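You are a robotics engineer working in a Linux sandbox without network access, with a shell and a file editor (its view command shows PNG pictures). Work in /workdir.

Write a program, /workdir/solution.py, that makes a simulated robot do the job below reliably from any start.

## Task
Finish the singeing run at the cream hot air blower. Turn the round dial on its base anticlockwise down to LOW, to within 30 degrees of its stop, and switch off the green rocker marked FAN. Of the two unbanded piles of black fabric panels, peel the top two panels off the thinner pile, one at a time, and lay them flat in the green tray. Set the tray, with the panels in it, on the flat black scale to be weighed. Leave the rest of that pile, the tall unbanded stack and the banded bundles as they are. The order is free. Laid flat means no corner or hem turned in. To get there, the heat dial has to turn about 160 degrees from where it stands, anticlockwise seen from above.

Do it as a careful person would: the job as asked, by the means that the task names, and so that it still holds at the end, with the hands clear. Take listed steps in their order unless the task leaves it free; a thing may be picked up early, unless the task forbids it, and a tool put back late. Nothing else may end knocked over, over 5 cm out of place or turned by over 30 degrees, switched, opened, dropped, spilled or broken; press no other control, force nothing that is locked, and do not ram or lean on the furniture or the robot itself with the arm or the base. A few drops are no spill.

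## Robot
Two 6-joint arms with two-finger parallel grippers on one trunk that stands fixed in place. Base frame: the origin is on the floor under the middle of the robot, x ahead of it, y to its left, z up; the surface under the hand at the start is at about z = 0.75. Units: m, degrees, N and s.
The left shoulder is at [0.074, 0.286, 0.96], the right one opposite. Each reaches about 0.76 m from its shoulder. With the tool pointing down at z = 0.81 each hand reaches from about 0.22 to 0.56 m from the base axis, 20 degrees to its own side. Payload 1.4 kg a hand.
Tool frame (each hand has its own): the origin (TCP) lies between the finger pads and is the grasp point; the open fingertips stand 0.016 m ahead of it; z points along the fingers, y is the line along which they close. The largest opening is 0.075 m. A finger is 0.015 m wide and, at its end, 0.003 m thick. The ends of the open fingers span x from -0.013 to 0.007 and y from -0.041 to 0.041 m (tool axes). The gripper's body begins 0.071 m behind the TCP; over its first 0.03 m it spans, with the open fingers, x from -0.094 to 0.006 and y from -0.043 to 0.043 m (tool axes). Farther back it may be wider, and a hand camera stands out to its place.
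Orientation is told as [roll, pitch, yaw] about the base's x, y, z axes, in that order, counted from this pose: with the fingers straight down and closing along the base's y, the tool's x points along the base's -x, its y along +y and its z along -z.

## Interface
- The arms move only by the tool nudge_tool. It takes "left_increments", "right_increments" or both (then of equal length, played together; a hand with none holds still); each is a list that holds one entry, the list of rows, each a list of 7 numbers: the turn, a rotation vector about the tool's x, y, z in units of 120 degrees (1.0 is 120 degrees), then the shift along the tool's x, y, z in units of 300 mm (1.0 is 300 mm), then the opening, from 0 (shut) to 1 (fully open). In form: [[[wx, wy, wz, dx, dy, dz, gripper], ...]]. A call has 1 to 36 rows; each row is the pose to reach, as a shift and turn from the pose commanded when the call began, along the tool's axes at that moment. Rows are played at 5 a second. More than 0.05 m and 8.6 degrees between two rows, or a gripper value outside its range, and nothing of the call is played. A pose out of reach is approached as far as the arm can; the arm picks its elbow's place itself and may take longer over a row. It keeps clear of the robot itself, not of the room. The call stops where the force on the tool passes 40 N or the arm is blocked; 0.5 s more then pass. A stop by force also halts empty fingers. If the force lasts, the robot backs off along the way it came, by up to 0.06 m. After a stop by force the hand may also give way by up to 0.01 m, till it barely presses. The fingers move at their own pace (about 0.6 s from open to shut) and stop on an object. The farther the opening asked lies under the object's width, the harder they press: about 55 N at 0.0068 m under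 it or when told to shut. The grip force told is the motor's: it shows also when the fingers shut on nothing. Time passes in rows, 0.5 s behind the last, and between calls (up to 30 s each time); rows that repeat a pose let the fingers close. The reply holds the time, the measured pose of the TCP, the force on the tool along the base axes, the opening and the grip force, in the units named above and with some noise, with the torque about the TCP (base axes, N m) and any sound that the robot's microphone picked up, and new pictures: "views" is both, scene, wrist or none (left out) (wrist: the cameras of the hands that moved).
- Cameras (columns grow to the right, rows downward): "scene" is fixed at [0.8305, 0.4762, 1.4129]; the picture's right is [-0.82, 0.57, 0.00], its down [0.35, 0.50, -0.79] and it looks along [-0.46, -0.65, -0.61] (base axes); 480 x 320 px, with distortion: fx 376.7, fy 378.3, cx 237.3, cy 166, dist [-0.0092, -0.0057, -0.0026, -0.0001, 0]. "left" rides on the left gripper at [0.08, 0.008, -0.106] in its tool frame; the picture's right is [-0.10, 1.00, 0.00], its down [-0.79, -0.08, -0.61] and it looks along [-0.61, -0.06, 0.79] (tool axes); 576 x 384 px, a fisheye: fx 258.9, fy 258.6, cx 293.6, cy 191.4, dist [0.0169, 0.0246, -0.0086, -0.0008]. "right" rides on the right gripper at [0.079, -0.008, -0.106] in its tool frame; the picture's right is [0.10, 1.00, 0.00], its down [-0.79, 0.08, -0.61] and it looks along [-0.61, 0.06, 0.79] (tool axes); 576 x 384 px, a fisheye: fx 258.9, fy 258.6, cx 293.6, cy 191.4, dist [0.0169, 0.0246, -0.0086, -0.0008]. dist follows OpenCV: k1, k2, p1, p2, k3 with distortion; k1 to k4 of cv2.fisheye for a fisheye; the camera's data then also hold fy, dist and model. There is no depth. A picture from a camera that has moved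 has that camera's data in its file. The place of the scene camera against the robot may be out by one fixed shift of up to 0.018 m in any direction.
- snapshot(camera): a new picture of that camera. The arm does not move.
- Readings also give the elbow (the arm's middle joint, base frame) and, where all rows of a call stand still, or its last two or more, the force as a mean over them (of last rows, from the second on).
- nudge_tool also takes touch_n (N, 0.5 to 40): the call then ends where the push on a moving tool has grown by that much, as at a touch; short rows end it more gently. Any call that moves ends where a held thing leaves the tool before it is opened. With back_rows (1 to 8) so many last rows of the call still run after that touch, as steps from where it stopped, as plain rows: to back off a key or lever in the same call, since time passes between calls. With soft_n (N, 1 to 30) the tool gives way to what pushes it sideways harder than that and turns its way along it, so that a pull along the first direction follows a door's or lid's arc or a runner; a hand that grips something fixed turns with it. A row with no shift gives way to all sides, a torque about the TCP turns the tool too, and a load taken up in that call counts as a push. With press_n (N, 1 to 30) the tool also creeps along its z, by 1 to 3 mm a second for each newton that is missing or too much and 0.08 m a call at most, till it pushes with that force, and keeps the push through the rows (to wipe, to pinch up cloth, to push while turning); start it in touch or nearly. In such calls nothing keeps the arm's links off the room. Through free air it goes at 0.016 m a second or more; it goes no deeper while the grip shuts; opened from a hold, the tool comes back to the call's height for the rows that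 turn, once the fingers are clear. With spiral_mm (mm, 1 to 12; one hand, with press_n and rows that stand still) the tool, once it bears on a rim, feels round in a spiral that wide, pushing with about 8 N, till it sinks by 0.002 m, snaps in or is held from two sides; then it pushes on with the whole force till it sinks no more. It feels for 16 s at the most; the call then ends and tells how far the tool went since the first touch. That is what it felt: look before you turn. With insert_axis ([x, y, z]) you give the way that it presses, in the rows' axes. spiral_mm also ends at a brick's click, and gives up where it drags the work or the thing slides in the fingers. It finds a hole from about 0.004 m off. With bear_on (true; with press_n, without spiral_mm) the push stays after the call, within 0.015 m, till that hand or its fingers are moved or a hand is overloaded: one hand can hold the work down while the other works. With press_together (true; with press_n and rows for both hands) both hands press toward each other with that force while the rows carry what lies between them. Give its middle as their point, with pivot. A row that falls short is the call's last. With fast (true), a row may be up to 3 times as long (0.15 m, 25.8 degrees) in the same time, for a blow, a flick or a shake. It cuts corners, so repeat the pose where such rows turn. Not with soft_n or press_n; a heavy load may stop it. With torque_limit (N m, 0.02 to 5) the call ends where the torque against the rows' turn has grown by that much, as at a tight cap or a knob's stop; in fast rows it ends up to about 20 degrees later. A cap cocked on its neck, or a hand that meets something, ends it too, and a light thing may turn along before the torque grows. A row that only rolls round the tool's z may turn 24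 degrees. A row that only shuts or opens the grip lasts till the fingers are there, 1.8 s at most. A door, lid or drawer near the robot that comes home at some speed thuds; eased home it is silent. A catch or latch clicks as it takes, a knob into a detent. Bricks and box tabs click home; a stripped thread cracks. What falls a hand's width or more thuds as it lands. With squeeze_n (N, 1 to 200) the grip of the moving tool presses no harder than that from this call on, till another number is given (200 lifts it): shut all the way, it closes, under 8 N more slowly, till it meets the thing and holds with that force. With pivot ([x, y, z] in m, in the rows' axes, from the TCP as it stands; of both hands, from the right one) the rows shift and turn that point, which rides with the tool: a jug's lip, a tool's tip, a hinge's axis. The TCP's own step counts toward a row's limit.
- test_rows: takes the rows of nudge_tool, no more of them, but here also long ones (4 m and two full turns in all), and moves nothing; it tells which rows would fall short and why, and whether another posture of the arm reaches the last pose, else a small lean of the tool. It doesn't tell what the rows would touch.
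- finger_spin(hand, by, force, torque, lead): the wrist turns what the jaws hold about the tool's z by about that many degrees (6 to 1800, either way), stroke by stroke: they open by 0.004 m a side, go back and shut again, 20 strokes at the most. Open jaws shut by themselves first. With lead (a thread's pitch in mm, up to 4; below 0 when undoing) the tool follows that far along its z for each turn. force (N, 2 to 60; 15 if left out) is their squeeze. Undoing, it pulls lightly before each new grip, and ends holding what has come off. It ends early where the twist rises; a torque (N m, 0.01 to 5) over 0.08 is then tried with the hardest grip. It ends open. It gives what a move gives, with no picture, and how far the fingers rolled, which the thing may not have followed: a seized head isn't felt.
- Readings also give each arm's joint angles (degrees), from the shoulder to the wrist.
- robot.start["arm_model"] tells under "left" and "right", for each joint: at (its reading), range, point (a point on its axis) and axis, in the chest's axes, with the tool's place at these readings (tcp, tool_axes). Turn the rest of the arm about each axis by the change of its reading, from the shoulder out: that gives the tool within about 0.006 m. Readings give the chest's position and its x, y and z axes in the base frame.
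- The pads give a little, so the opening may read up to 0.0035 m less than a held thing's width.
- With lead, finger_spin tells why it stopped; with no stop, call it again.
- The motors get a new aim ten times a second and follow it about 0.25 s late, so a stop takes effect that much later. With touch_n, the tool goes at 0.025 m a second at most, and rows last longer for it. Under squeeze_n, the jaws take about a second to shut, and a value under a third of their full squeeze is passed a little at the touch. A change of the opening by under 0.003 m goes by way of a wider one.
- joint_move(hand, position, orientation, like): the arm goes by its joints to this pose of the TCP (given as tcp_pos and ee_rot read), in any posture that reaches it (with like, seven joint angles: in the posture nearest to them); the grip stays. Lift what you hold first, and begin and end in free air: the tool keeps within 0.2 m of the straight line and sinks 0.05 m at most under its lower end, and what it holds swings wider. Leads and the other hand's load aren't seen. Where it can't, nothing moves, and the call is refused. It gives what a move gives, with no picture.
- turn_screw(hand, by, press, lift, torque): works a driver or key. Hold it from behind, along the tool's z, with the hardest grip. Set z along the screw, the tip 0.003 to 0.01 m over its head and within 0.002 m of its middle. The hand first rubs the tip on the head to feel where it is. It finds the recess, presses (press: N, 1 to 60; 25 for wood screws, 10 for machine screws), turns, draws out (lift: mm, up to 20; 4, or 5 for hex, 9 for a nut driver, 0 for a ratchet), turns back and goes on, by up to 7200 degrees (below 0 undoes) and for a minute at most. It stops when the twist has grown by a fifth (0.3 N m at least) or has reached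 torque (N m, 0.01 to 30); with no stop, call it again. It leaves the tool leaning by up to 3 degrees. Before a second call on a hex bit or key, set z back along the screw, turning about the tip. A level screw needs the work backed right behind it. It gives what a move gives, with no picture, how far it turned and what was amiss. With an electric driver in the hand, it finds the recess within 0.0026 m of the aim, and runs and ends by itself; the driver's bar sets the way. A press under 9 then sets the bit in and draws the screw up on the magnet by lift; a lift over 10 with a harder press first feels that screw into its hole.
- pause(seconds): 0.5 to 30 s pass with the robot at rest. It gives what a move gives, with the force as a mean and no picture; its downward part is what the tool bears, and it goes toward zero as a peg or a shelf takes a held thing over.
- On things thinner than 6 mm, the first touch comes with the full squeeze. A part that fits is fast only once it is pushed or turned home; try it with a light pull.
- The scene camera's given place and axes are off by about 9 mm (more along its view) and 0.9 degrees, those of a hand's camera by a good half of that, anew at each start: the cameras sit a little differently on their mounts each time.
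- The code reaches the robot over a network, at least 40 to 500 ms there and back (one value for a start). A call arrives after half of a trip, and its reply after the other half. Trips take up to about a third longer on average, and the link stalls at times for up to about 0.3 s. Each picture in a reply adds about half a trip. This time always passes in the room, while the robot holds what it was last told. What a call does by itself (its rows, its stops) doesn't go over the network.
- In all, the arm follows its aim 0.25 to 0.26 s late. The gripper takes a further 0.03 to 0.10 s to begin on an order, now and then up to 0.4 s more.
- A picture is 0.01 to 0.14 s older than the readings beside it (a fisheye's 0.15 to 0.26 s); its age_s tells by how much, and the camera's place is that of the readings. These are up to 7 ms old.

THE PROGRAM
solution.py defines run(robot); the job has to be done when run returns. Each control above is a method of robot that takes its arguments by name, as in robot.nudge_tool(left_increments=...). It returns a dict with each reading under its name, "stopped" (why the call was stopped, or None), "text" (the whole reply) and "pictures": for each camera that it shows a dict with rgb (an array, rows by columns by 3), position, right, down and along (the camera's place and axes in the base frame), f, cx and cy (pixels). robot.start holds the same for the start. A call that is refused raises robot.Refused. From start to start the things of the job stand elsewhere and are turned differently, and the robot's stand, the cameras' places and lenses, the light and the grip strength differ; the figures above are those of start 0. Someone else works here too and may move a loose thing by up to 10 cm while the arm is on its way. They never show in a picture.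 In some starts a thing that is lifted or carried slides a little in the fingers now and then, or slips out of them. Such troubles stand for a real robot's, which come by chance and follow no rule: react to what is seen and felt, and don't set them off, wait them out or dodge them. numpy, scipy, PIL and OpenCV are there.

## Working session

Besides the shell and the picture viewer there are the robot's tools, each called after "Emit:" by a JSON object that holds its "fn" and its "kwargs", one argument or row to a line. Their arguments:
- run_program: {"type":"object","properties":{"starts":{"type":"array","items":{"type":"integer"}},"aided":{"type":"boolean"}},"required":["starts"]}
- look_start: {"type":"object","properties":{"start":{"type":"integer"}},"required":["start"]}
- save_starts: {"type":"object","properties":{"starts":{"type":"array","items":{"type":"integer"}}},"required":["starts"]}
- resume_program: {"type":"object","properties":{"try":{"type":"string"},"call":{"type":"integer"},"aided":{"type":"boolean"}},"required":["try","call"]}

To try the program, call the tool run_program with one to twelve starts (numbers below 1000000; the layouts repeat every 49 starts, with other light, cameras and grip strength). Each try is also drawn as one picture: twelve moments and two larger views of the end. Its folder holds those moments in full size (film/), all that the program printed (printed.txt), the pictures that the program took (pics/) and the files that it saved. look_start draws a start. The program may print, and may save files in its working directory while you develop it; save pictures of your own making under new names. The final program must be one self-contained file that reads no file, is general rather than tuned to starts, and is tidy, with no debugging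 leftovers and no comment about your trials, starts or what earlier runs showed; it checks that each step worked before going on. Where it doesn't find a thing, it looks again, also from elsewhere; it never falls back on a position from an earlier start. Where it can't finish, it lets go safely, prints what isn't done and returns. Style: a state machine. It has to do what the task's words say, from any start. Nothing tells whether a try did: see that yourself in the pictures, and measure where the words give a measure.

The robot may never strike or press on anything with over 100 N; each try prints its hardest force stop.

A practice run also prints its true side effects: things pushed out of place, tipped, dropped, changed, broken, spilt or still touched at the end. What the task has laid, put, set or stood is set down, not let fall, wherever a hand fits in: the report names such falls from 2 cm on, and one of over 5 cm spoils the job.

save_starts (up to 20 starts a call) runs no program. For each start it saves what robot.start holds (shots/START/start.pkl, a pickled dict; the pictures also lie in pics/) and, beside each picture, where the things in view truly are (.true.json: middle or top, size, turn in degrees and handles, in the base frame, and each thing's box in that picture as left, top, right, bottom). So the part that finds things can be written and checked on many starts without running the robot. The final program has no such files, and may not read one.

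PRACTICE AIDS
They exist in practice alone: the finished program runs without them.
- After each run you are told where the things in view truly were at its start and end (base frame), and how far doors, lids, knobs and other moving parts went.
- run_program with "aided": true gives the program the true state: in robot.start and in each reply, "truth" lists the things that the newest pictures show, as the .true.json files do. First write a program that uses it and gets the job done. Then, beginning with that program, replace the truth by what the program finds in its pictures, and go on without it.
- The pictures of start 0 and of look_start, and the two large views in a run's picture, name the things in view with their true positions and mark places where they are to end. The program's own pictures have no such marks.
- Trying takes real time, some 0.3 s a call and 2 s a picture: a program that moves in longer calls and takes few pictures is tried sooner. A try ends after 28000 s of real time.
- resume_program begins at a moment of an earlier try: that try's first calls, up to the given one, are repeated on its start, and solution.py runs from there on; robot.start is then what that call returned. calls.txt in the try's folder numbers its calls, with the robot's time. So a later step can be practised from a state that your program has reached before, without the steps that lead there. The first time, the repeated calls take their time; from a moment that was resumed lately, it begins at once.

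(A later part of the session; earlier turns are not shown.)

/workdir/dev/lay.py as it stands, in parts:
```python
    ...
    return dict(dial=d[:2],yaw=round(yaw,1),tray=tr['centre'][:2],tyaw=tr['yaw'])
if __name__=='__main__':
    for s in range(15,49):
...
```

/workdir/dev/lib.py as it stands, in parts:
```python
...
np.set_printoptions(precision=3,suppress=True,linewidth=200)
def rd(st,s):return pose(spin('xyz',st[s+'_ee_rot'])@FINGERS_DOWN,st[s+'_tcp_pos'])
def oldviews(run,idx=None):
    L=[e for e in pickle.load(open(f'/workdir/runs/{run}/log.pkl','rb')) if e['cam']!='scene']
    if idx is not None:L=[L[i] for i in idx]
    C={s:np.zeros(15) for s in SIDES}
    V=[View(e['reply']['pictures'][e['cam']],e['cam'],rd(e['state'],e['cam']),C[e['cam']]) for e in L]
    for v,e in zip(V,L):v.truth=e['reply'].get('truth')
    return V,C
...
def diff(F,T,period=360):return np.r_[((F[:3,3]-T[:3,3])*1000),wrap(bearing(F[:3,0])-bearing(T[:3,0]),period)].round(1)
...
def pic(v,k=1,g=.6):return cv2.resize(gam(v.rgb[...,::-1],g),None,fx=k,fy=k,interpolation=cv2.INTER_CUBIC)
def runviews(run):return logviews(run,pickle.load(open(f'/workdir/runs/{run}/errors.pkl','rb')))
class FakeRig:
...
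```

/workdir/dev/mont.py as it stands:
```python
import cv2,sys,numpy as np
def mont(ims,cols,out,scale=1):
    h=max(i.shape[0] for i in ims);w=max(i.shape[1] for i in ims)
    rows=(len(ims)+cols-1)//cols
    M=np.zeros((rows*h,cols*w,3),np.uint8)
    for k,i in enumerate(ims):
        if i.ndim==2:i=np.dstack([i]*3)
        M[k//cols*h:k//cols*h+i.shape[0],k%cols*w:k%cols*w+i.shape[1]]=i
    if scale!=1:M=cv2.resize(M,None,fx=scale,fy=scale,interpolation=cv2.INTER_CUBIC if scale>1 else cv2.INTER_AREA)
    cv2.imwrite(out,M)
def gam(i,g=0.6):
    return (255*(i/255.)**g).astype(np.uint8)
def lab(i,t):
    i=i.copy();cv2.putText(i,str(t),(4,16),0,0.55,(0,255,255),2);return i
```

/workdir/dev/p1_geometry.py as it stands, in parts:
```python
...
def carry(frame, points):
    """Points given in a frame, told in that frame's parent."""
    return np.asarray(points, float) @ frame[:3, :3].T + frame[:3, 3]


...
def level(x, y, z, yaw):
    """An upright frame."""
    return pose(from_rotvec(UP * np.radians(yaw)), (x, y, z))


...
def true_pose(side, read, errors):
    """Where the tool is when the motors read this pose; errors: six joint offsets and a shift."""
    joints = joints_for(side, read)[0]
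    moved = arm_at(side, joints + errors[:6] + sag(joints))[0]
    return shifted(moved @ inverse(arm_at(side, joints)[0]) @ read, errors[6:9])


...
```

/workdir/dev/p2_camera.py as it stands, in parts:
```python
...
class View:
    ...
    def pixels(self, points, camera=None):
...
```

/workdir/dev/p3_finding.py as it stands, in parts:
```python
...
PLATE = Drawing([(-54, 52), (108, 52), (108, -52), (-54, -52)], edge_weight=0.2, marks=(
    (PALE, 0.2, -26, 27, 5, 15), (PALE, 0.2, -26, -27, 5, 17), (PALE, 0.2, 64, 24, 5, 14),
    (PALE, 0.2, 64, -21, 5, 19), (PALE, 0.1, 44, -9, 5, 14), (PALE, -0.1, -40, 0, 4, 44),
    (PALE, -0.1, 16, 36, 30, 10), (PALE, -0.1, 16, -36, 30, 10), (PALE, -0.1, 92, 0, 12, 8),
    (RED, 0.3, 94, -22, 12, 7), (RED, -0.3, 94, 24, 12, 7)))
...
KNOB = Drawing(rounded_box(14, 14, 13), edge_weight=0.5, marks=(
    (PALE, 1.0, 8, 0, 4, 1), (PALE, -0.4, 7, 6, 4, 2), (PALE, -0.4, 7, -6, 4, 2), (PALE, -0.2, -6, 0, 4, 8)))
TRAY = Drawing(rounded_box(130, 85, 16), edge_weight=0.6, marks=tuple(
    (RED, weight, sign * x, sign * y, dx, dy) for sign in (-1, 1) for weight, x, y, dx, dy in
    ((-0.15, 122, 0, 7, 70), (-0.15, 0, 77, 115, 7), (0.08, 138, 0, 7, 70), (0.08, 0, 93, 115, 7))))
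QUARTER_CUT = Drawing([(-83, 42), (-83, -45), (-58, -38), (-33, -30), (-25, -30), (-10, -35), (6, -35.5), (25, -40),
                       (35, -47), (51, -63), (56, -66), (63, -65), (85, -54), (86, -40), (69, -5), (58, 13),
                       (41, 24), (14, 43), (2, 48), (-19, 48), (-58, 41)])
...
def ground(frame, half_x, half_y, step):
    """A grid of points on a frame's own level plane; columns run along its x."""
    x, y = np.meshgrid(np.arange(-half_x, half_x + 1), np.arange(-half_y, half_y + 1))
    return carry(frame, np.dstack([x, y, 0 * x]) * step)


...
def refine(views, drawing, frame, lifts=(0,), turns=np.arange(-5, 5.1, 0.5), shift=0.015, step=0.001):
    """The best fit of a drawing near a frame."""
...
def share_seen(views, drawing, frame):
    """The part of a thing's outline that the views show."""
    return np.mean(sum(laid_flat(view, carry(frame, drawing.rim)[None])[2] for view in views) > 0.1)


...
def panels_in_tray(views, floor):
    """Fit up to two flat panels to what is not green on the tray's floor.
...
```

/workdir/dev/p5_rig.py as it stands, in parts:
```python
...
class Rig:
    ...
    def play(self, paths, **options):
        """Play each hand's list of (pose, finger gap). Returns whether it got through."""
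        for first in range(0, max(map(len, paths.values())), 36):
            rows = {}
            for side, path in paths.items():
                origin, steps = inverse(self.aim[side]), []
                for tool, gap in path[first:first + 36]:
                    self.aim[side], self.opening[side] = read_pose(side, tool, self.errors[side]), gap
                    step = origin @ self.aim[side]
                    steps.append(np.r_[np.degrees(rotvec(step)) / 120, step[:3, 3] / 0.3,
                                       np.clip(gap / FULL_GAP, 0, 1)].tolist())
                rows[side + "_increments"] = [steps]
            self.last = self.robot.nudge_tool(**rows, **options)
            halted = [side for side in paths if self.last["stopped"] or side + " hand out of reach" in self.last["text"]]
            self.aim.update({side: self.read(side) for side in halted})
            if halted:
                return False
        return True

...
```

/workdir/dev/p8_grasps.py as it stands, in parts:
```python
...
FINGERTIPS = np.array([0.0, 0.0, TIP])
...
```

Emit:
{"fn": "run_program", "kwargs": {
  "starts": [2,9],
  "aided": true
}}

```text
start 2: the program ran to its end; ended at 883 s after 374 calls; force stops 0; side effects: none; picture: runs/015_start2/film.png
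truly, at the start (base frame, m): heat dial middle [0.568, -0.29, 0.797], turned to 60.0 degrees (shut -110.0, open 110.0); black quarter panel middle [0.599, 0.002, 0.767], its own corners [[0.519, 0.055, 0.767], [0.507, -0.028, 0.767], [0.678, -0.049, 0.767], [0.659, 0.016, 0.767]], 100% lying open; done tray top [0.335, -0.123, 0.754], turned -85.0 degrees; black quarter panel middle [0.602, 0.001, 0.765], its own corners [[0.518, 0.046, 0.765], [0.514, -0.038, 0.765], [0.687, -0.042, 0.765], [0.661, 0.021, 0.765]], 100% lying open; green tray middle [0.335, -0.123, 0.785], turned -85.0 degrees; kitchen scale pan top [0.388, 0.15, 0.768], turned -90.0 degrees; fan switch middle [0.662, -0.266, 0.788], turned to 12.0 degrees (shut -12.0, open 12.0); kitchen scale middle [0.37, 0.15, 0.759], turned -90.0 degrees; kitchen scale tare button middle [0.284, 0.095, 0.769], slid to -0.0 (shut 0.0, open 0.002); white rubber band middle [0.555, 0.273, 0.786]; banded black panel middle [0.599, 0.267, 0.821], its own corners [[0.513, 0.306, 0.821], [0.52, 0.222, 0.824], [0.686, 0.231, 0.821], [0.656, 0.292, 0.821]], 100% lying open; banded black panel middle [0.6, 0.265, 0.819], its own corners [[0.513, 0.305, 0.819], [0.514, 0.221, 0.819], [0.687, 0.227, 0.819], [0.657, 0.288, 0.819]], 100% lying open; banded black panel middle [0.6, 0.265, 0.817], its own corners [[0.512, 0.304, 0.817], [0.514, 0.22, 0.817], [0.687, 0.227, 0.817], [0.657, 0.288, 0.817]], 100% lying open; banded black panel middle [0.6, 0.264, 0.816], its own corners [[0.513, 0.304, 0.815], [0.514, 0.22, 0.815], [0.687, 0.226, 0.815], [0.657, 0.287, 0.815]], 100% lying open; banded black panel middle [0.6, 0.264, 0.814], its own corners [[0.513, 0.305, 0.813], [0.513, 0.221, 0.813], [0.686, 0.226, 0.814], [0.657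, 0.288, 0.814]], 100% lying open; banded black panel middle [0.6, 0.265, 0.812], its own corners [[0.513, 0.304, 0.812], [0.514, 0.22, 0.812], [0.687, 0.228, 0.812], [0.657, 0.289, 0.812]], 100% lying open
truly, at the end (base frame, m): heat dial middle [0.568, -0.29, 0.797], turned to -99.6 degrees (shut -110.0, open 110.0); black quarter panel middle [0.383, 0.153, 0.773], its own corners [[0.425, 0.238, 0.773], [0.342, 0.24, 0.773], [0.342, 0.068, 0.773], [0.405, 0.095, 0.773]], 100% lying open; done tray top [0.392, 0.152, 0.772], turned -89.0 degrees; black quarter panel middle [0.384, 0.147, 0.776], its own corners [[0.429, 0.215, 0.775], [0.353, 0.236, 0.776], [0.333, 0.073, 0.775], [0.399, 0.088, 0.775]], 100% lying open; green tray middle [0.392, 0.152, 0.803], turned -89.0 degrees; kitchen scale pan top [0.388, 0.15, 0.768], turned -90.0 degrees; fan switch middle [0.663, -0.266, 0.788], turned to 12.0 degrees (shut -12.0, open 12.0)
truly, parts that move: heat dial turns from -110 (shut) to 110 (open) degrees: 60 at the start, -99.6 to 60 on the way, -99.6 at the end; fan switch turns from -12 (shut) to 12 (open) degrees: 12 at the start, 12 to 12 on the way, 12 at the end; kitchen scale tare button slides from 0 (shut) to 2 (open) mm: -0 at the start, -0 to -0 on the way, -0 at the end; blower head turns from -12 (shut) to 20 (open) degrees: 0.1 at the start, 0.1 to 0.1 on the way, 0.1 at the end; heater switch turns from -12 (shut) to 12 (open) degrees: -12 at the start, -12 to -12 on the way, -12 at the end

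start 9: the program ran to its end; ended at 853 s after 408 calls; force stops 0; side effects: scale was pushed out of place; picture: runs/015_start9/film.png
truly, at the start (base frame, m): heat dial middle [0.568, -0.24, 0.797], turned to 60.0 degrees (shut -110.0, open 110.0); black quarter panel middle [0.599, 0.052, 0.767], its own corners [[0.519, 0.105, 0.767], [0.507, 0.022, 0.767], [0.678, 0.001, 0.767], [0.659, 0.066, 0.767]], 100% lying open; done tray top [0.343, -0.137, 0.754], turned -115.0 degrees; black quarter panel middle [0.602, 0.051, 0.765], its own corners [[0.518, 0.096, 0.765], [0.514, 0.012, 0.765], [0.687, 0.008, 0.765], [0.661, 0.071, 0.765]], 100% lying open; green tray middle [0.343, -0.137, 0.785], turned -115.0 degrees; kitchen scale pan top [0.388, 0.2, 0.768], turned -90.0 degrees; fan switch middle [0.662, -0.216, 0.788], turned to 12.0 degrees (shut -12.0, open 12.0); kitchen scale tare button middle [0.284, 0.145, 0.769], slid to -0.0 (shut 0.0, open 0.002); kitchen scale middle [0.37, 0.2, 0.759], turned -90.0 degrees; bag of panels middle [0.406, -0.779, 0.785]; black quarter panel middle [0.6, 0.05, 0.762], its own corners [[0.517, 0.098, 0.762], [0.51, 0.014, 0.762], [0.683, 0.004, 0.762], [0.659, 0.068, 0.762]], 100% lying open; black quarter panel middle [0.6, 0.05, 0.758], its own corners [[0.518, 0.099, 0.758], [0.51, 0.015, 0.758], [0.683, 0.003, 0.758], [0.66, 0.068, 0.758]], 100% lying open; black quarter panel middle [0.602, 0.05, 0.76], its own corners [[0.521, 0.101, 0.76], [0.511, 0.018, 0.76], [0.683, 0.001, 0.76], [0.662, 0.065, 0.76]], 100% lying open; black quarter panel middle [0.602, 0.051, 0.756], its own corners [[0.521, 0.101, 0.756], [0.511, 0.018, 0.756], [0.684, 0.002, 0.756], [0.662, 0.067, 0.756]],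 100% lying open; black quarter panel middle [0.602, 0.05, 0.755], its own corners [[0.52, 0.099, 0.754], [0.512, 0.016, 0.755], [0.684, 0.003, 0.754], [0.662, 0.067, 0.755]], 100% lying open; black quarter panel middle [0.6, 0.05, 0.751], its own corners [[0.519, 0.1, 0.751], [0.509, 0.017, 0.751], [0.682, 0.001, 0.751], [0.66, 0.065, 0.751]], 100% lying open
truly, at the end (base frame, m): heat dial middle [0.568, -0.24, 0.797], turned to -98.3 degrees (shut -110.0, open 110.0); black quarter panel middle [0.406, 0.208, 0.756], its own corners [[0.462, 0.284, 0.756], [0.38, 0.3, 0.755], [0.352, 0.13, 0.756], [0.418, 0.147, 0.756]], 100% lying open; done tray top [0.396, 0.204, 0.755], turned -93.0 degrees; black quarter panel middle [0.524, 0.085, 0.76], its own corners [[0.432, 0.101, 0.751], [0.455, 0.02, 0.752], [0.616, 0.068, 0.766], [0.574, 0.121, 0.765]], 100% lying open; green tray middle [0.396, 0.204, 0.786], turned -93.0 degrees; kitchen scale pan top [0.404, 0.42, 0.768], turned -94.0 degrees; fan switch middle [0.663, -0.216, 0.788], turned to 12.0 degrees (shut -12.0, open 12.0)
truly, parts that move: heat dial turns from -110 (shut) to 110 (open) degrees: 60 at the start, -98.3 to 60 on the way, -98.3 at the end; fan switch turns from -12 (shut) to 12 (open) degrees: 12 at the start, 12 to 12 on the way, 12 at the end; kitchen scale tare button slides from 0 (shut) to 2 (open) mm: -0 at the start, -0 to -0 on the way, -0 at the end; blower head turns from -12 (shut) to 20 (open) degrees: 0.1 at the start, 0.1 to 0.1 on the way, 0.1 at the end; heater switch turns from -12 (shut) to 12 (open) degrees: -12 at the start, -12 to -12 on the way, -12 at the end
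```

```bash
cd /workdir/runs; for r in 015_start2 015_start9; do cat $r/out.txt | paste -sd' ' | sed 's/>>/\n>>/g' | cut -c1-330; done
```

```text
>> survey #1 t=0.0    -> found 
>> check_panels #46 t=68.6 in tray 0 0.0    -> too few 
>> peel #50 t=93.6    -> held 
>> lay #65 t=132.3    -> moved 
>> lay #72 t=149.8    -> laid 
>> check_panels #81 t=174.8 in tray 1 0.015610377715389364    -> too few 
>> peel #85 t=188.4    -> missed 
>> peel #101 t=227.8       # 105 {'right hand out of reach, approached as far as the arm can': 'row 24 (row 24: joint 4 at its end (1 is at the shoulder); short by 0.006 m and 1.0 degrees)'} Trouble in peel: the right hand did not get through 
>> check_panels #107 t=250.9 in tray 1 0.015610377715389364    -> too few 
>> peel #110 t=257.7    -> missed 
>> peel #130 t=301.9    -> missed 
>> peel #148 t=348.3       # 152 {'right hand out of reach, approached as far as the arm can': 'row 24 (row 24: joint 4 at its end (1 is at the shoulder); short by 0.007 m and 2.0 degrees)'} Trouble in peel: the right hand did not get through 
>> check_panels #154 t=371.2 in tray 1 0.011787428070804214    -> too few 
>> peel #157 t=378.0    -> missed 
>> peel #171 t=415.1    -> missed 
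>> peel #186 t=458.2    -> missed 
>> peel #202 t=490.9    -> missed 
>> peel #220 t=532.2    -> missed 
>> peel #237 t=573.6    -> missed 
>> peel #257 t=619.8    -> held 
>> lay #271 t=666.0    -> laid 
>> check_panels #279 t=683.6 in tray 1 0.0280349640602911    -> flat 
>> check_tray #282 t=687.3    -> off 
>> carry_tray #285 t=695.0    -> set 
>> check_tray #309 t=745.2    -> on 
>> check_dial #312 t=749.5 dial 0.8728926181793213 95.0    -> high 
>> turn_dial #316 t=763.5    -> turned 
>> check_dial #339 t=808.7 dial 0.7885459661483765 83.0    -> high 
>> turn_dial #342 t=814.7    -> turned 
>> check_dial #364 t=858.5 dial 0.7932889461517334 4.999999999999986    -> low 
>> check_fan #367 t=864.5 Trouble in check_fan: no free hand can look there       # 367 {'right hand out of reach, approached as far as the arm can': 'row 16 (row 16: joint 4 at its end (1 is at the shoulder); short by 0.008 m and 2.0 degrees)'} Not done: taking the right hand clear (the right hand did not get through). 
>> check_fan #368 t=870.6 Trouble in check_fan: no free hand can look there 
>> check_fan #369 t=872.5 Trouble in check_fan: no free hand can look there 
>> check_fan #369 t=872.5 Trouble in check_fan: no free hand can look there 
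>> check_fan #369 t=872.5 Trouble in check_fan: no free hand can look there Not done: switching the fan off.

>> survey #1 t=0.0    -> found 
>> check_panels #46 t=45.1 in tray 0 0.0    -> too few 
>> peel #50 t=67.9    -> held 
>> lay #62 t=96.5    -> moved 
>> lay #69 t=112.7    -> moved 
>> lay #77 t=135.7    -> moved 
>> lay #85 t=159.0    -> moved 
>> lay #93 t=182.1    -> moved 
>> lay #101 t=205.1    -> moved 
>> lay #109 t=227.9    -> moved 
>> lay #117 t=250.9    -> moved 
>> lay #125 t=274.1    -> moved 
>> lay #133 t=297.1    -> laid 
>> check_panels #144 t=319.5 in tray 1 0.016884694263584413    -> too few 
>> peel #148 t=330.7    -> missed 
>> peel #162 t=359.2    -> missed 
>> peel #177 t=396.4    -> missed 
>> peel #194 t=434.9    -> missed 
>> peel #208 t=457.6    -> missed 
>> peel #225 t=495.9    -> missed 
>> peel #244 t=523.1    -> missed 
>> peel #258 t=546.1    -> missed 
>> peel #273 t=570.0    -> missed 
>> peel #286 t=597.0    -> missed 
>> peel #301 t=639.1    -> held Not done: laying two panels flat in the tray. 
>> check_tray #322 t=686.7    -> off 
>> carry_tray #325 t=691.1    -> moved 
>> check_tray #329 t=702.4    -> off 
>> carry_tray #333 t=713.3    -> moved 
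>> check_tray #337 t=724.3    -> off 
>> carry_tray #341 t=735.1    -> set 
>> check_tray #366 t=773.8    -> on 
>> check_dial #369 t=776.7 dial 0.8262642025947571 167.0    -> high 
>> turn_dial #373 t=788.5    -> turned 
>> check_dial #398 t=834.0 dial 0.8424281477928162 4.999999999999986    -> low 
>> check_fan #401 t=839.2 Trouble in check_fan: no free hand can look there       # 401 {'right hand out of reach, approached as far as the arm can': 'row 18 (row 18: joint 4 at its end (1 is at the shoulder); short by 0.018 m and 5.0 degrees)'} Not done: taking the right hand clear (the right hand did not get through). 
>> check_fan #402 t=844.7 Trouble in check_fan: no free hand can look there 
>> check_fan #403 t=846.2 Trouble in check_fan: no free hand can look there 
>> check_fan #403 t=846.2 Trouble in check_fan: no free hand can look there 
>> check_fan #403 t=846.2 Trouble in check_fan: no free hand can look there Not done: switching the fan off.
```

View /workdir/runs/015_start9/film.png

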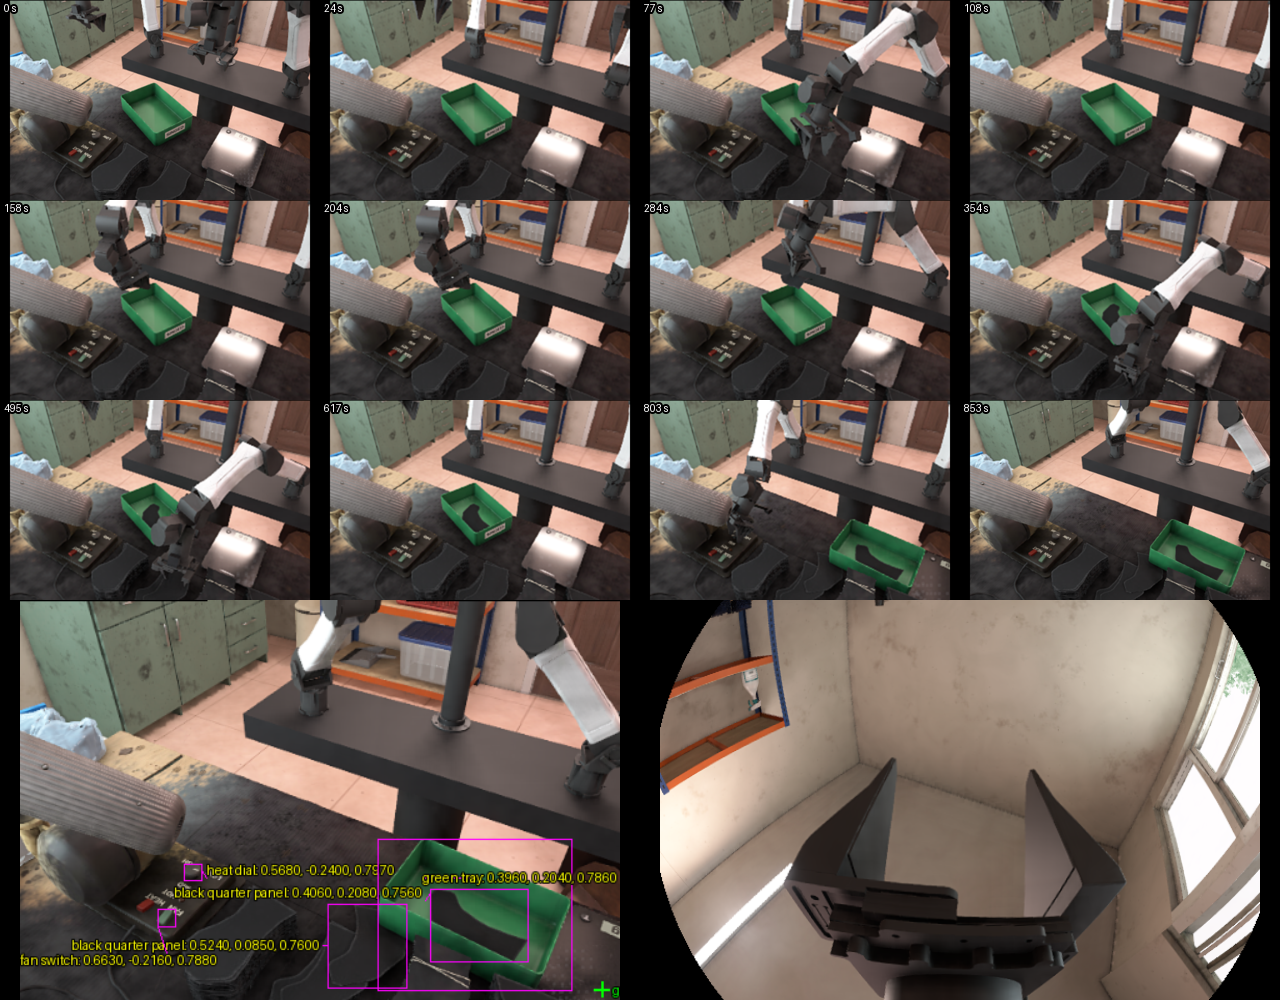

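```bash
cd /workdir/dev; cat > calls.py <<'E'
from lib import *
run,s,a,b=sys.argv[1],{'l':'left','r':'right'}[sys.argv[2]],int(sys.argv[3]),int(sys.argv[4]);what=sys.argv[5] if len(sys.argv)>5 else ''
L=pickle.load(open(f'/workdir/runs/{run}/log.pkl','rb'));E=pickle.load(open(f'/workdir/runs/{run}/errors.pkl','rb'))
for k in range(a,min(b,len(L))):
    n,kw,r=L[k]
    if s+'_tcp_pos' not in r or n=='pause':continue
    if n=='nudge_tool' and s+'_increments' not in kw:continue
    T=true_pose(s,rd(r,s),E[s]);rows=kw.get(s+'_increments',[[[0]*7]])[0];tr=r.get('truth') or [];x=''
    if what=='p':x=' '.join(f"{np.array(t['centre'])*1000}".replace('.','')+f"^{t['top_z']*1000:.0f}" for t in sorted([t for t in tr if t['name']=='black quarter panel'],key=lambda t:-t['top_z'])[:2])
    if what=='t':x=' '.join(f"{t['centre']} y{t['yaw']} t{t['tilt']} {t['foot_top_z']}" for t in tr if t['name'] in('green tray',))+' '.join(f"{t['top']}" for t in tr if t['name']=='kitchen scale pan')
    if what=='d':x=' '.join(f"{t['now']}" for t in tr if t['name'] in('heat dial','fan switch'))
    print(k,f"{r['time_s']:.0f}s n{len(rows)}",(carry(T,FINGERTIPS)*1000).round(1),f"l{np.degrees(np.arcsin(-T[2,0])):.0f} s{np.degrees(np.arcsin(T[2,1])):.1f}",np.round(r[s+'_force']).astype(int),f"g{r[s+'_finger_gap']*1000:.1f}/{r[s+'_grasp_force']:.0f}",x,(r.get('stopped') or '')[:60],r.get('sound') or '')
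E
python3 calls.py 015_start9 l 50 64 p; echo; python3 calls.py 015_start9 l 148 194 p; echo;  python3 calls.py 015_start9 l 343 366 t
```

```text
51 77s n24 [550.6  60.6 852. ] l0 s25.3 [ 5 -2  1] g75.1/0 [599  52 767]^767 [602  51 765]^765  
54 83s n15 [572.8  67.  809.8] l24 s-0.4 [-5  2  0] g59.8/0 [599  52 767]^767 [602  51 765]^765  
55 84s n3 [571.4  68.7 782.2] l22 s0.1 [-2  1  0] g59.8/0 [599  52 767]^767 [602  51 765]^765  
56 84s n1 [572.   69.7 776.2] l22 s0.1 [-8  3  1] g59.8/0 [599  52 767]^767 [602  51 765]^765  
57 86s n6 [575.9  68.  763.8] l25 s-0.4 [ 3 -2 10] g59.8/0 [599  52 767]^770 [603  51 765]^767  
58 91s n2 [583.7  67.4 764.4] l26 s-0.5 [-5  1  6] g3.2/24 [602  53 768]^778 [603  50 765]^766  
59 92s n5 [578.1  70.2 768.7] l23 s0.2 [-1  0 -1] g3.2/24 [595  57 770]^781 [602  51 765]^765  
60 93s n1 [578.1  70.2 768.7] l23 s0.2 [-1  0  0] g3.2/24 [596  57 770]^781 [602  51 765]^765  
61 96s n14 [520.5  94.3 943.3] l22 s0.1 [-2  1 -3] g3.2/25 [537  85 930]^955 [602  51 765]^765  
62 100s n15 [ 352.5 -143.4  954.1] l26 s10.4 [-2  4 -2] g2.9/23 [ 339 -156  935]^961 [602  51 765]^765  

149 341s n25 [547.7  53.6 851.5] l1 s25.0 [-4  2  0] g74.8/0 [602  51 765]^765 [602  49 763]^764  
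152 346s n17 [572.6  65.4 809.7] l24 s-0.2 [-5  2  0] g58.6/0 [602  51 765]^765 [602  49 763]^764  
153 348s n3 [574.1  64.9 781.5] l24 s-0.3 [ 9 -5  0] g58.6/0 [602  51 765]^765 [602  49 763]^764  
154 348s n1 [575.5  69.1 777.6] l24 s-0.3 [ 0 -2  2] g58.6/0 [602  51 765]^765 [602  49 763]^764  
155 350s n6 [576.  69. 763.] l26 s-1.1 [ 6 -4 10] g58.5/0 [603  51 765]^767 [602  49 763]^765  
156 354s n2 [582.8  70.9 763.2] l28 s-1.0 [-8  3  7] g13.1/23 [605  54 769]^780 [602  49 763]^764  
157 355s n5 [577.   72.5 772.1] l24 s0.3 [-7  3 -1] g13.1/23 [599  55 774]^788 [601  49 764]^764  
158 356s n1 [577.1  72.5 772.2] l24 s0.3 [-4  1 -1] g13.1/23 [599  55 774]^788 [601  49 764]^764  
159 357s n2 [579.   71.9 770.3] l25 s0.0 [-11   6   1] g13.1/23 [601  54 773]^787 [602  49 763]^764  
160 358s n1 [578.2  71.1 768.5] l25 s-0.1 [-2  2  1] g59.2/0 [602  53 766]^769 [602  49 764]^764  
161 359s n2 [569.3  72.6 790.2] l22 s0.9 [-6  4 -1] g59.2/0 [602  53 766]^769 [602  49 764]^764  
162 365s n24 [ 251.2  491.1 1065.2] l21 s0.3 [1 1 2] g59.2/0 [602  53 766]^769 [ 352 -137  755]^761  
167 384s n23 [576.9  69.1 814.2] l24 s-0.6 [ 5 -2  2] g59.2/0 [602  53 766]^769 [602  49 764]^764  
168 385s n3 [576.5  69.6 786.7] l25 s-0.6 [-4  2  2] g59.2/0 [602  53 766]^769 [602  49 764]^764  
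169 386s n1 [574.9  70.4 777.2] l25 s-0.6 [0 0 2] g59.2/0 [602  53 766]^769 [602  49 764]^764  
170 388s n5 [575.4  70.9 762.6] l26 s-1.1 [ 6 -3  8] g59.2/0 [602  53 765]^767 [602  49 763]^764  
171 391s n2 [580.2  72.4 763.6] l28 s-1.0 [ 1 -1  7] g12.8/25 [604  56 769]^780 [602  48 763]^764  
172 393s n4 [576.3  74.3 770.4] l25 s0.2 [-2  1  0] g12.8/24 [600  58 772]^786 [601  48 763]^764  
173 394s n1 [576.3  74.3 770.4] l25 s0.2 [-3  2  1] g12.8/24 [600  58 772]^786 [601  48 763]^764  
174 394s n2 [577.7  73.5 767. ] l25 s0.1 [-2  2  1] g12.7/24 [601  57 770]^783 [601  48 763]^764  
175 395s n1 [576.8  72.8 766.3] l25 s-0.2 [-1  0  1] g58.5/0 [602  56 766]^769 [601  48 764]^764  
176 396s n2 [571.8  74.4 792.6] l23 s0.7 [ 8 -4 -2] g58.5/0 [602  56 766]^769 [601  48 764]^764  
177 402s n23 [ 251.   489.  1063.4] l20 s0.2 [3 2 2] g58.5/0 [602  56 766]^769 [ 352 -137  755]^761  
182 421s n23 [578.3  72.8 814.2] l25 s-0.7 [ 6 -2  2] g58.5/0 [602  56 766]^769 [601  48 764]^764  
183 422s n3 [577.4  73.5 785.7] l24 s-0.6 [ 1 -1  3] g58.5/0 [602  56 766]^769 [601  48 764]^764  
184 423s n1 [572.9  74.4 774.8] l24 s-0.4 [ 2 -2  1] g58.5/0 [602  56 766]^769 [601  48 764]^764  
185 424s n1 [573.7  74.6 773.9] l24 s-0.3 [-7  4 -2] g58.5/0 [602  56 766]^769 [601  48 764]^764  
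186 425s n1 [575.2  74.3 777.7] l24 s-0.4 [-8  4  0] g58.5/0 [602  56 766]^769 [601  48 764]^764  
187 426s n4 [576.7  72.6 763.8] l25 s-0.8 [10 -5  4] g58.7/0 [602  56 765]^768 [602  48 763]^764  
188 430s n2 [579.6  74.3 764.1] l26 s-0.6 [-1  1  3] g13.0/22 [602  60 769]^781 [602  48 763]^764  
189 431s n4 [576.5  75.4 772.6] l24 s0.2 [-5  2 -1] g13.0/22 [599  62 774]^788 [601  48 763]^764  
190 432s n1 [576.6  75.6 772.7] l24 s0.2 [-4  2  0] g13.0/22 [599  62 774]^788 [601  48 763]^764  
191 433s n2 [579.3  74.7 772.9] l25 s-0.1 [-2  0  1] g13.0/22 [602  61 775]^789 [602  47 764]^764  
192 434s n1 [578.1  74.  769.2] l25 s-0.1 [0 0 1] g58.8/0 [602  60 766]^769 [601  48 764]^764  
193 435s n2 [570.8  78.4 792.4] l23 s0.7 [13 -6 -1] g58.8/0 [602  60 766]^769 [601  48 764]^764  

345 749s n7 [ 267.  -106.8  786.5] l5 s0.6 [1 0 2] g39.9/0 [0.343, -0.137, 0.785] y-115.0 t0 [0.75, 0.82][0.388, 0.2, 0.768]  
346 750s n1 [ 268.  -106.7  777.8] l5 s0.6 [ 0 -2  2] g39.9/0 [0.343, -0.137, 0.785] y-115.0 t0 [0.75, 0.82][0.388, 0.2, 0.768]  
347 751s n3 [ 267.2 -106.1  776.5] l5 s0.5 [ 2 -2  1] g2.5/58 [0.343, -0.137, 0.786] y-115.0 t1 [0.75, 0.822][0.388, 0.2, 0.768]  
348 753s n6 [261.2 -94.4 802.4] l4 s-1.6 [-1  2 -2] g2.6/58 [0.337, -0.124, 0.785] y-114.0 t0 [0.75, 0.82][0.388, 0.2, 0.768]  
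349 754s n1 [ 266.4 -103.1  821.6] l5 s-0.9 [-6 10 -2] g2.8/58 [0.341, -0.134, 0.804] y-114.0 t1 [0.767, 0.841][0.388, 0.2, 0.768]  
350 754s n1 [ 267.2 -102.8  815.5] l5 s-0.8 [ 1 -1  0] g2.8/58 [0.342, -0.133, 0.798] y-114.0 t1 [0.761, 0.835][0.388, 0.2, 0.768]  
351 755s n1 [265.9 -97.7 808.8] l4 s-1.4 [ 0 -1 -1] g2.8/58 [0.34, -0.128, 0.791] y-114.0 t1 [0.754, 0.827][0.388, 0.2, 0.768]  
352 756s n1 [265.8 -98.3 811.5] l4 s-1.4 [-3  5 -3] g2.8/58 [0.341, -0.129, 0.793] y-114.0 t1 [0.757, 0.83][0.388, 0.2, 0.768]  
355 760s n10 [309.4 -49.  805.9] l4 s-1.5 [ 5 -7 -2] g2.8/58 [0.391, -0.046, 0.789] y-90.0 t1 [0.752, 0.825][0.388, 0.2, 0.768]  
356 760s n1 [309.1 -47.7 810.8] l4 s-1.5 [ 3 -4 -4] g2.8/58 [0.391, -0.045, 0.793] y-90.0 t1 [0.757, 0.83][0.388, 0.2, 0.768]  
357 763s n10 [316.   31.2 822.5] l12 s0.8 [ 4 -9 -2] g2.8/58 [0.398, 0.024, 0.809] y-94.0 t9 [0.753, 0.866][0.392, 0.235, 0.768]  
358 764s n2 [316.8  66.9 820.7] l12 s2.0 [  3 -11   2] g2.8/58 [0.4, 0.058, 0.81] y-94.0 t10 [0.75, 0.87][0.395, 0.269, 0.768]  
359 766s n10 [319.5 194.7 816.9] l11 s2.1 [ 2 -7  2] g2.6/58 [0.404, 0.187, 0.806] y-94.0 t8 [0.75, 0.863][0.404, 0.398, 0.768]  
360 767s n1 [316.  210.5 815.3] l10 s1.4 [ 5 -6 -2] g2.6/58 [0.401, 0.203, 0.804] y-94.0 t7 [0.75, 0.857][0.404, 0.415, 0.768]  
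363 771s n11 [311.  205.7 799. ] l4 s0.9 [-1  2  3] g2.7/58 [0.395, 0.204, 0.787] y-93.0 t2 [0.75, 0.824][0.404, 0.42, 0.768]  
364 772s n2 [307.8 203.6 795.9] l5 s0.1 [0 0 1] g39.4/0 [0.396, 0.204, 0.786] y-93.0 t0 [0.75, 0.822][0.404, 0.42, 0.768]  
365 774s n5 [307.5 203.3 862.7] l4 s-0.4 [ 0  0 -2] g39.4/0 [0.396, 0.204, 0.786] y-93.0 t0 [0.75, 0.822][0.404, 0.42, 0.768]  
```

```bash
cd /workdir/dev; cat > sv.py <<'E'
from lib import *
ims=[]
for a in sys.argv[3:]:
    run,ks=a.split(':');V=runviews(run)
    for k in ks.split(','):
        v=min([v for v in V if v.call>=int(k)],key=lambda v:v.call);ims.append(lab(pic(v,1,.7),f'{run[-7:]} {v.call}'))
mont(ims,int(sys.argv[1]),'/workdir/view/a.png',float(sys.argv[2]))
E
python3 sv.py 3 .8 015_start9:51,62,145,149,343,353,361 015_start2:304,312
```

```text
(no output)
```

View /workdir/view/a.png

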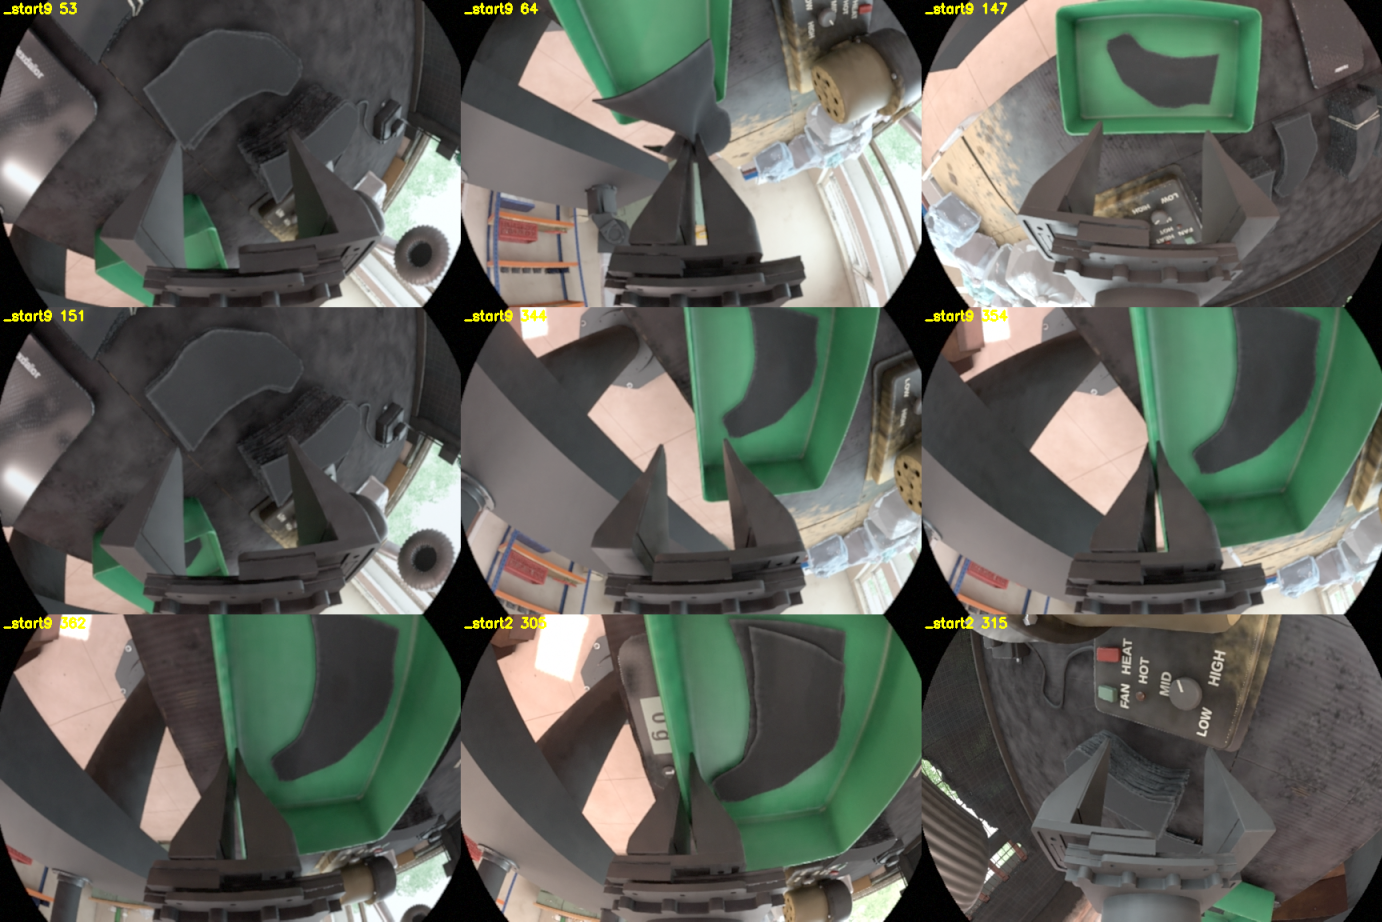

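```bash
cd /workdir/dev; cat >> lib.py <<'E'
def state(run,call):
    ks=sorted(int(f.split('state')[-1][:-4]) for f in glob.glob(f'/workdir/runs/{run}/state*.pkl'));k=min([k for k in ks if k>=call] or [ks[-1]])
    return pickle.load(open(f'/workdir/runs/{run}/state{k}.pkl','rb'))
def flat(v,F,hx,hy,step,g=.6):
    return gam(cv2.remap(v.rgb,v.pixels(ground(F,hx,hy,step)).astype(np.float32),None,cv2.INTER_CUBIC)[::-1,:,::-1].copy(),g)
def at(V,k):return min([v for v in V if v.call>=k],key=lambda v:v.call)
def tr(v,name):return [t for t in v.truth or [] if t['name']==name]
E
cat > t13.py <<'E'
from lib import *
ims=[]
for run,ks in (('015_start2',(312,339,364)),('015_start9',(369,398))):
    V=runviews(run)
    for k in ks:
        v=at(V,k);P=state(run,v.call)[1]['blower'];top=P@level(0,0,.02,0)
        f=refine([v],KNOB,top,turns=range(-180,180,3),shift=.005,step=.0005)
        print(run,v.call,P[:3,3],v.camera[:3,3],f.score,diff(f.frame,top),tr(v,'heat dial')[0]['now'])
        ims.append(flat(v,top,140,120,.00025))
mont(ims,5,'/workdir/view/a.png')
for run,ks in (('015_start9',(344,354,362)),('015_start2',(286,290,305))):
    V=runviews(run)
    for k in ks:
        v=at(V,k);t=tr(v,'green tray')[0];T=level(*t['centre'],t['yaw'])@level(0,0,.035,0)
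        f=refine([v],TRAY,T,np.arange(-.03,.031,.003),range(-4,5,2),step=.002);print(v.call,t['tilt'],f.score,share_seen([v],TRAY,f.frame),diff(f.frame,T))
E
python3 t13.py;  python3 calls.py 015_start2 l 85 272 p | grep -B1 -A0 "n1 .*/2[0-9] " | grep n1 | cut -c1-150
```

```text
015_start2 315 [ 0.573 -0.293  0.783] [ 0.519 -0.348  0.974] 0.8728926181793213 [ 4.5  1.5  0.  15. ] 60.0
015_start2 341 [ 0.573 -0.289  0.783] [ 0.52  -0.353  0.974] 0.7885459661483765 [-5.  0.  0. 27.] -25.4
015_start2 366 [ 0.572 -0.29   0.783] [ 0.522 -0.348  0.974] 0.7932889461517334 [ -5.   1.   0. 105.] -99.6
015_start9 372 [ 0.575 -0.238  0.783] [ 0.527 -0.295  0.967] 0.8262642025947571 [ -5.  -3.   0. -57.] 60.0
015_start9 400 [ 0.575 -0.235  0.783] [ 0.532 -0.3    0.971] 0.8424281477928162 [ -5.    0.4   0.  105. ] -98.3
344 0 0.5437027812004089 0.6030805687203792 [-2.4 -9.9 -3.   2. ]
354 1 0.2529163956642151 0.2902843601895735 [  1.6 -16.   -3.    2. ]
362 7 0.2412090301513672 0.39928909952606634 [ -2.3  -3.9 -30.    0. ]
288 0 0.566787600517273 0.6172985781990521 [ 0.7 -8.  -3.   0. ]
298 1 0.2082638144493103 0.2334123222748815 [  5.2 -13.6  -3.    2. ]
305 2 0.20065099000930786 0.2334123222748815 [ 10.2 -13.8  -9.    2. ]
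97 223s n1 [572.3  20.4 775.9] l27 s0.2 [-6  3  0] g12.7/21 [599  10 776]^793 [601  -1 764]^764  
126 297s n1 [570.6  22.7 780.5] l25 s-0.1 [-8  4  0] g12.2/21 [601  13 781]^804 [601  -1 764]^764  
144 344s n1 [567.2  30.2 775.5] l26 s0.2 [-3  2  0] g12.1/21 [598  20 777]^794 [602  -3 764]^764  
167 410s n1 [537.6  24.6 775.3] l18 s-0.4 [-4  0  0] g5.4/27 [593  19 776]^795 [595   1 766]^790  
182 454s n1 [530.   24.6 776.2] l18 s-0.7 [ 1 -2  1] g4.9/26 [587  22 775]^794 [589   3 768]^789  
198 487s n1 [529.5  26.5 778.7] l16 s-0.6 [-8  3  0] g5.1/25 [586  27 775]^797 [584   2 769]^794  
233 569s n1 [523.2  28.6 776.9] l24 s-0.5 [-5  3  0] g5.0/27 [574  25 772]^795 [573   4 767]^785  
```

View /workdir/view/a.png

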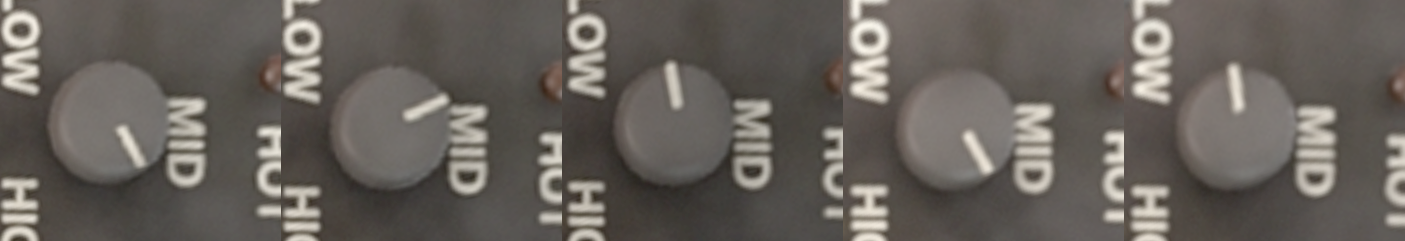

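```bash
cd /workdir/dev; cat > t13.py <<'E'
from lib import *
def grid(im,hx,hy,step,every=20):
    k=.001/step
    for x in range(-200,201,every):
        c=int(hx+x*k);r=int(hy-x*k)
        cv2.line(im,(c,0),(c,8),(0,255,255));cv2.putText(im,str(x),(c-10,22),0,.4,(0,255,255));cv2.line(im,(0,r),(8,r),(0,255,255));cv2.putText(im,str(x),(10,r+4),0,.4,(0,255,255))
        for y in range(-200,201,every):cv2.circle(im,(c,int(hy-y*k)),1,(0,255,255))
    return im
def outl(im,D,hx,hy,step):
    for p in D.rim[::3]:cv2.circle(im,(int(hx+p[0]/step),int(hy-p[1]/step)),0,(0,0,255))
    for ch,w,P in D.marks:
        a,b=P.min(0)/step,P.max(0)/step;cv2.rectangle(im,(int(hx+a[0]),int(hy-a[1])),(int(hx+b[0]),int(hy-b[1])),(0,255,0) if w>0 else (255,0,0))
    return im
if __name__=='__main__':
    run='015_start9';V=runviews(run);v=at(V,372);P=state(run,v.call)[1]['blower']
    a=outl(grid(flat(v,P,360,200,1/3000),360,200,1/3000),PLATE,360,200,1/3000)
    v=at(V,151);F=state(run,v.call)[1]['pile']
    b=outl(grid(flat(v,F,300,220,1/3000,.5),300,220,1/3000),QUARTER_CUT,300,220,1/3000)
    v=at(V,53);F=state(run,v.call)[1]['pile']
    c=outl(grid(flat(v,F,300,220,1/3000,.5),300,220,1/3000),QUARTER_CUT,300,220,1/3000)
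    v=at(V,147);F=panels_in_tray([v],state(run,v.call)[1]['tray']@level(0,0,-.064,0))[0][0]
    d=outl(grid(flat(v,F,300,220,1/3000),300,220,1/3000),QUARTER_CUT,300,220,1/3000)
    print(state(run,v.call)[1]['tray'][:3,3])
    mont([a,b,c,d],2,'/workdir/view/a.png')
E
python3 t13.py
```

```text
[ 0.345 -0.131  0.821]
```

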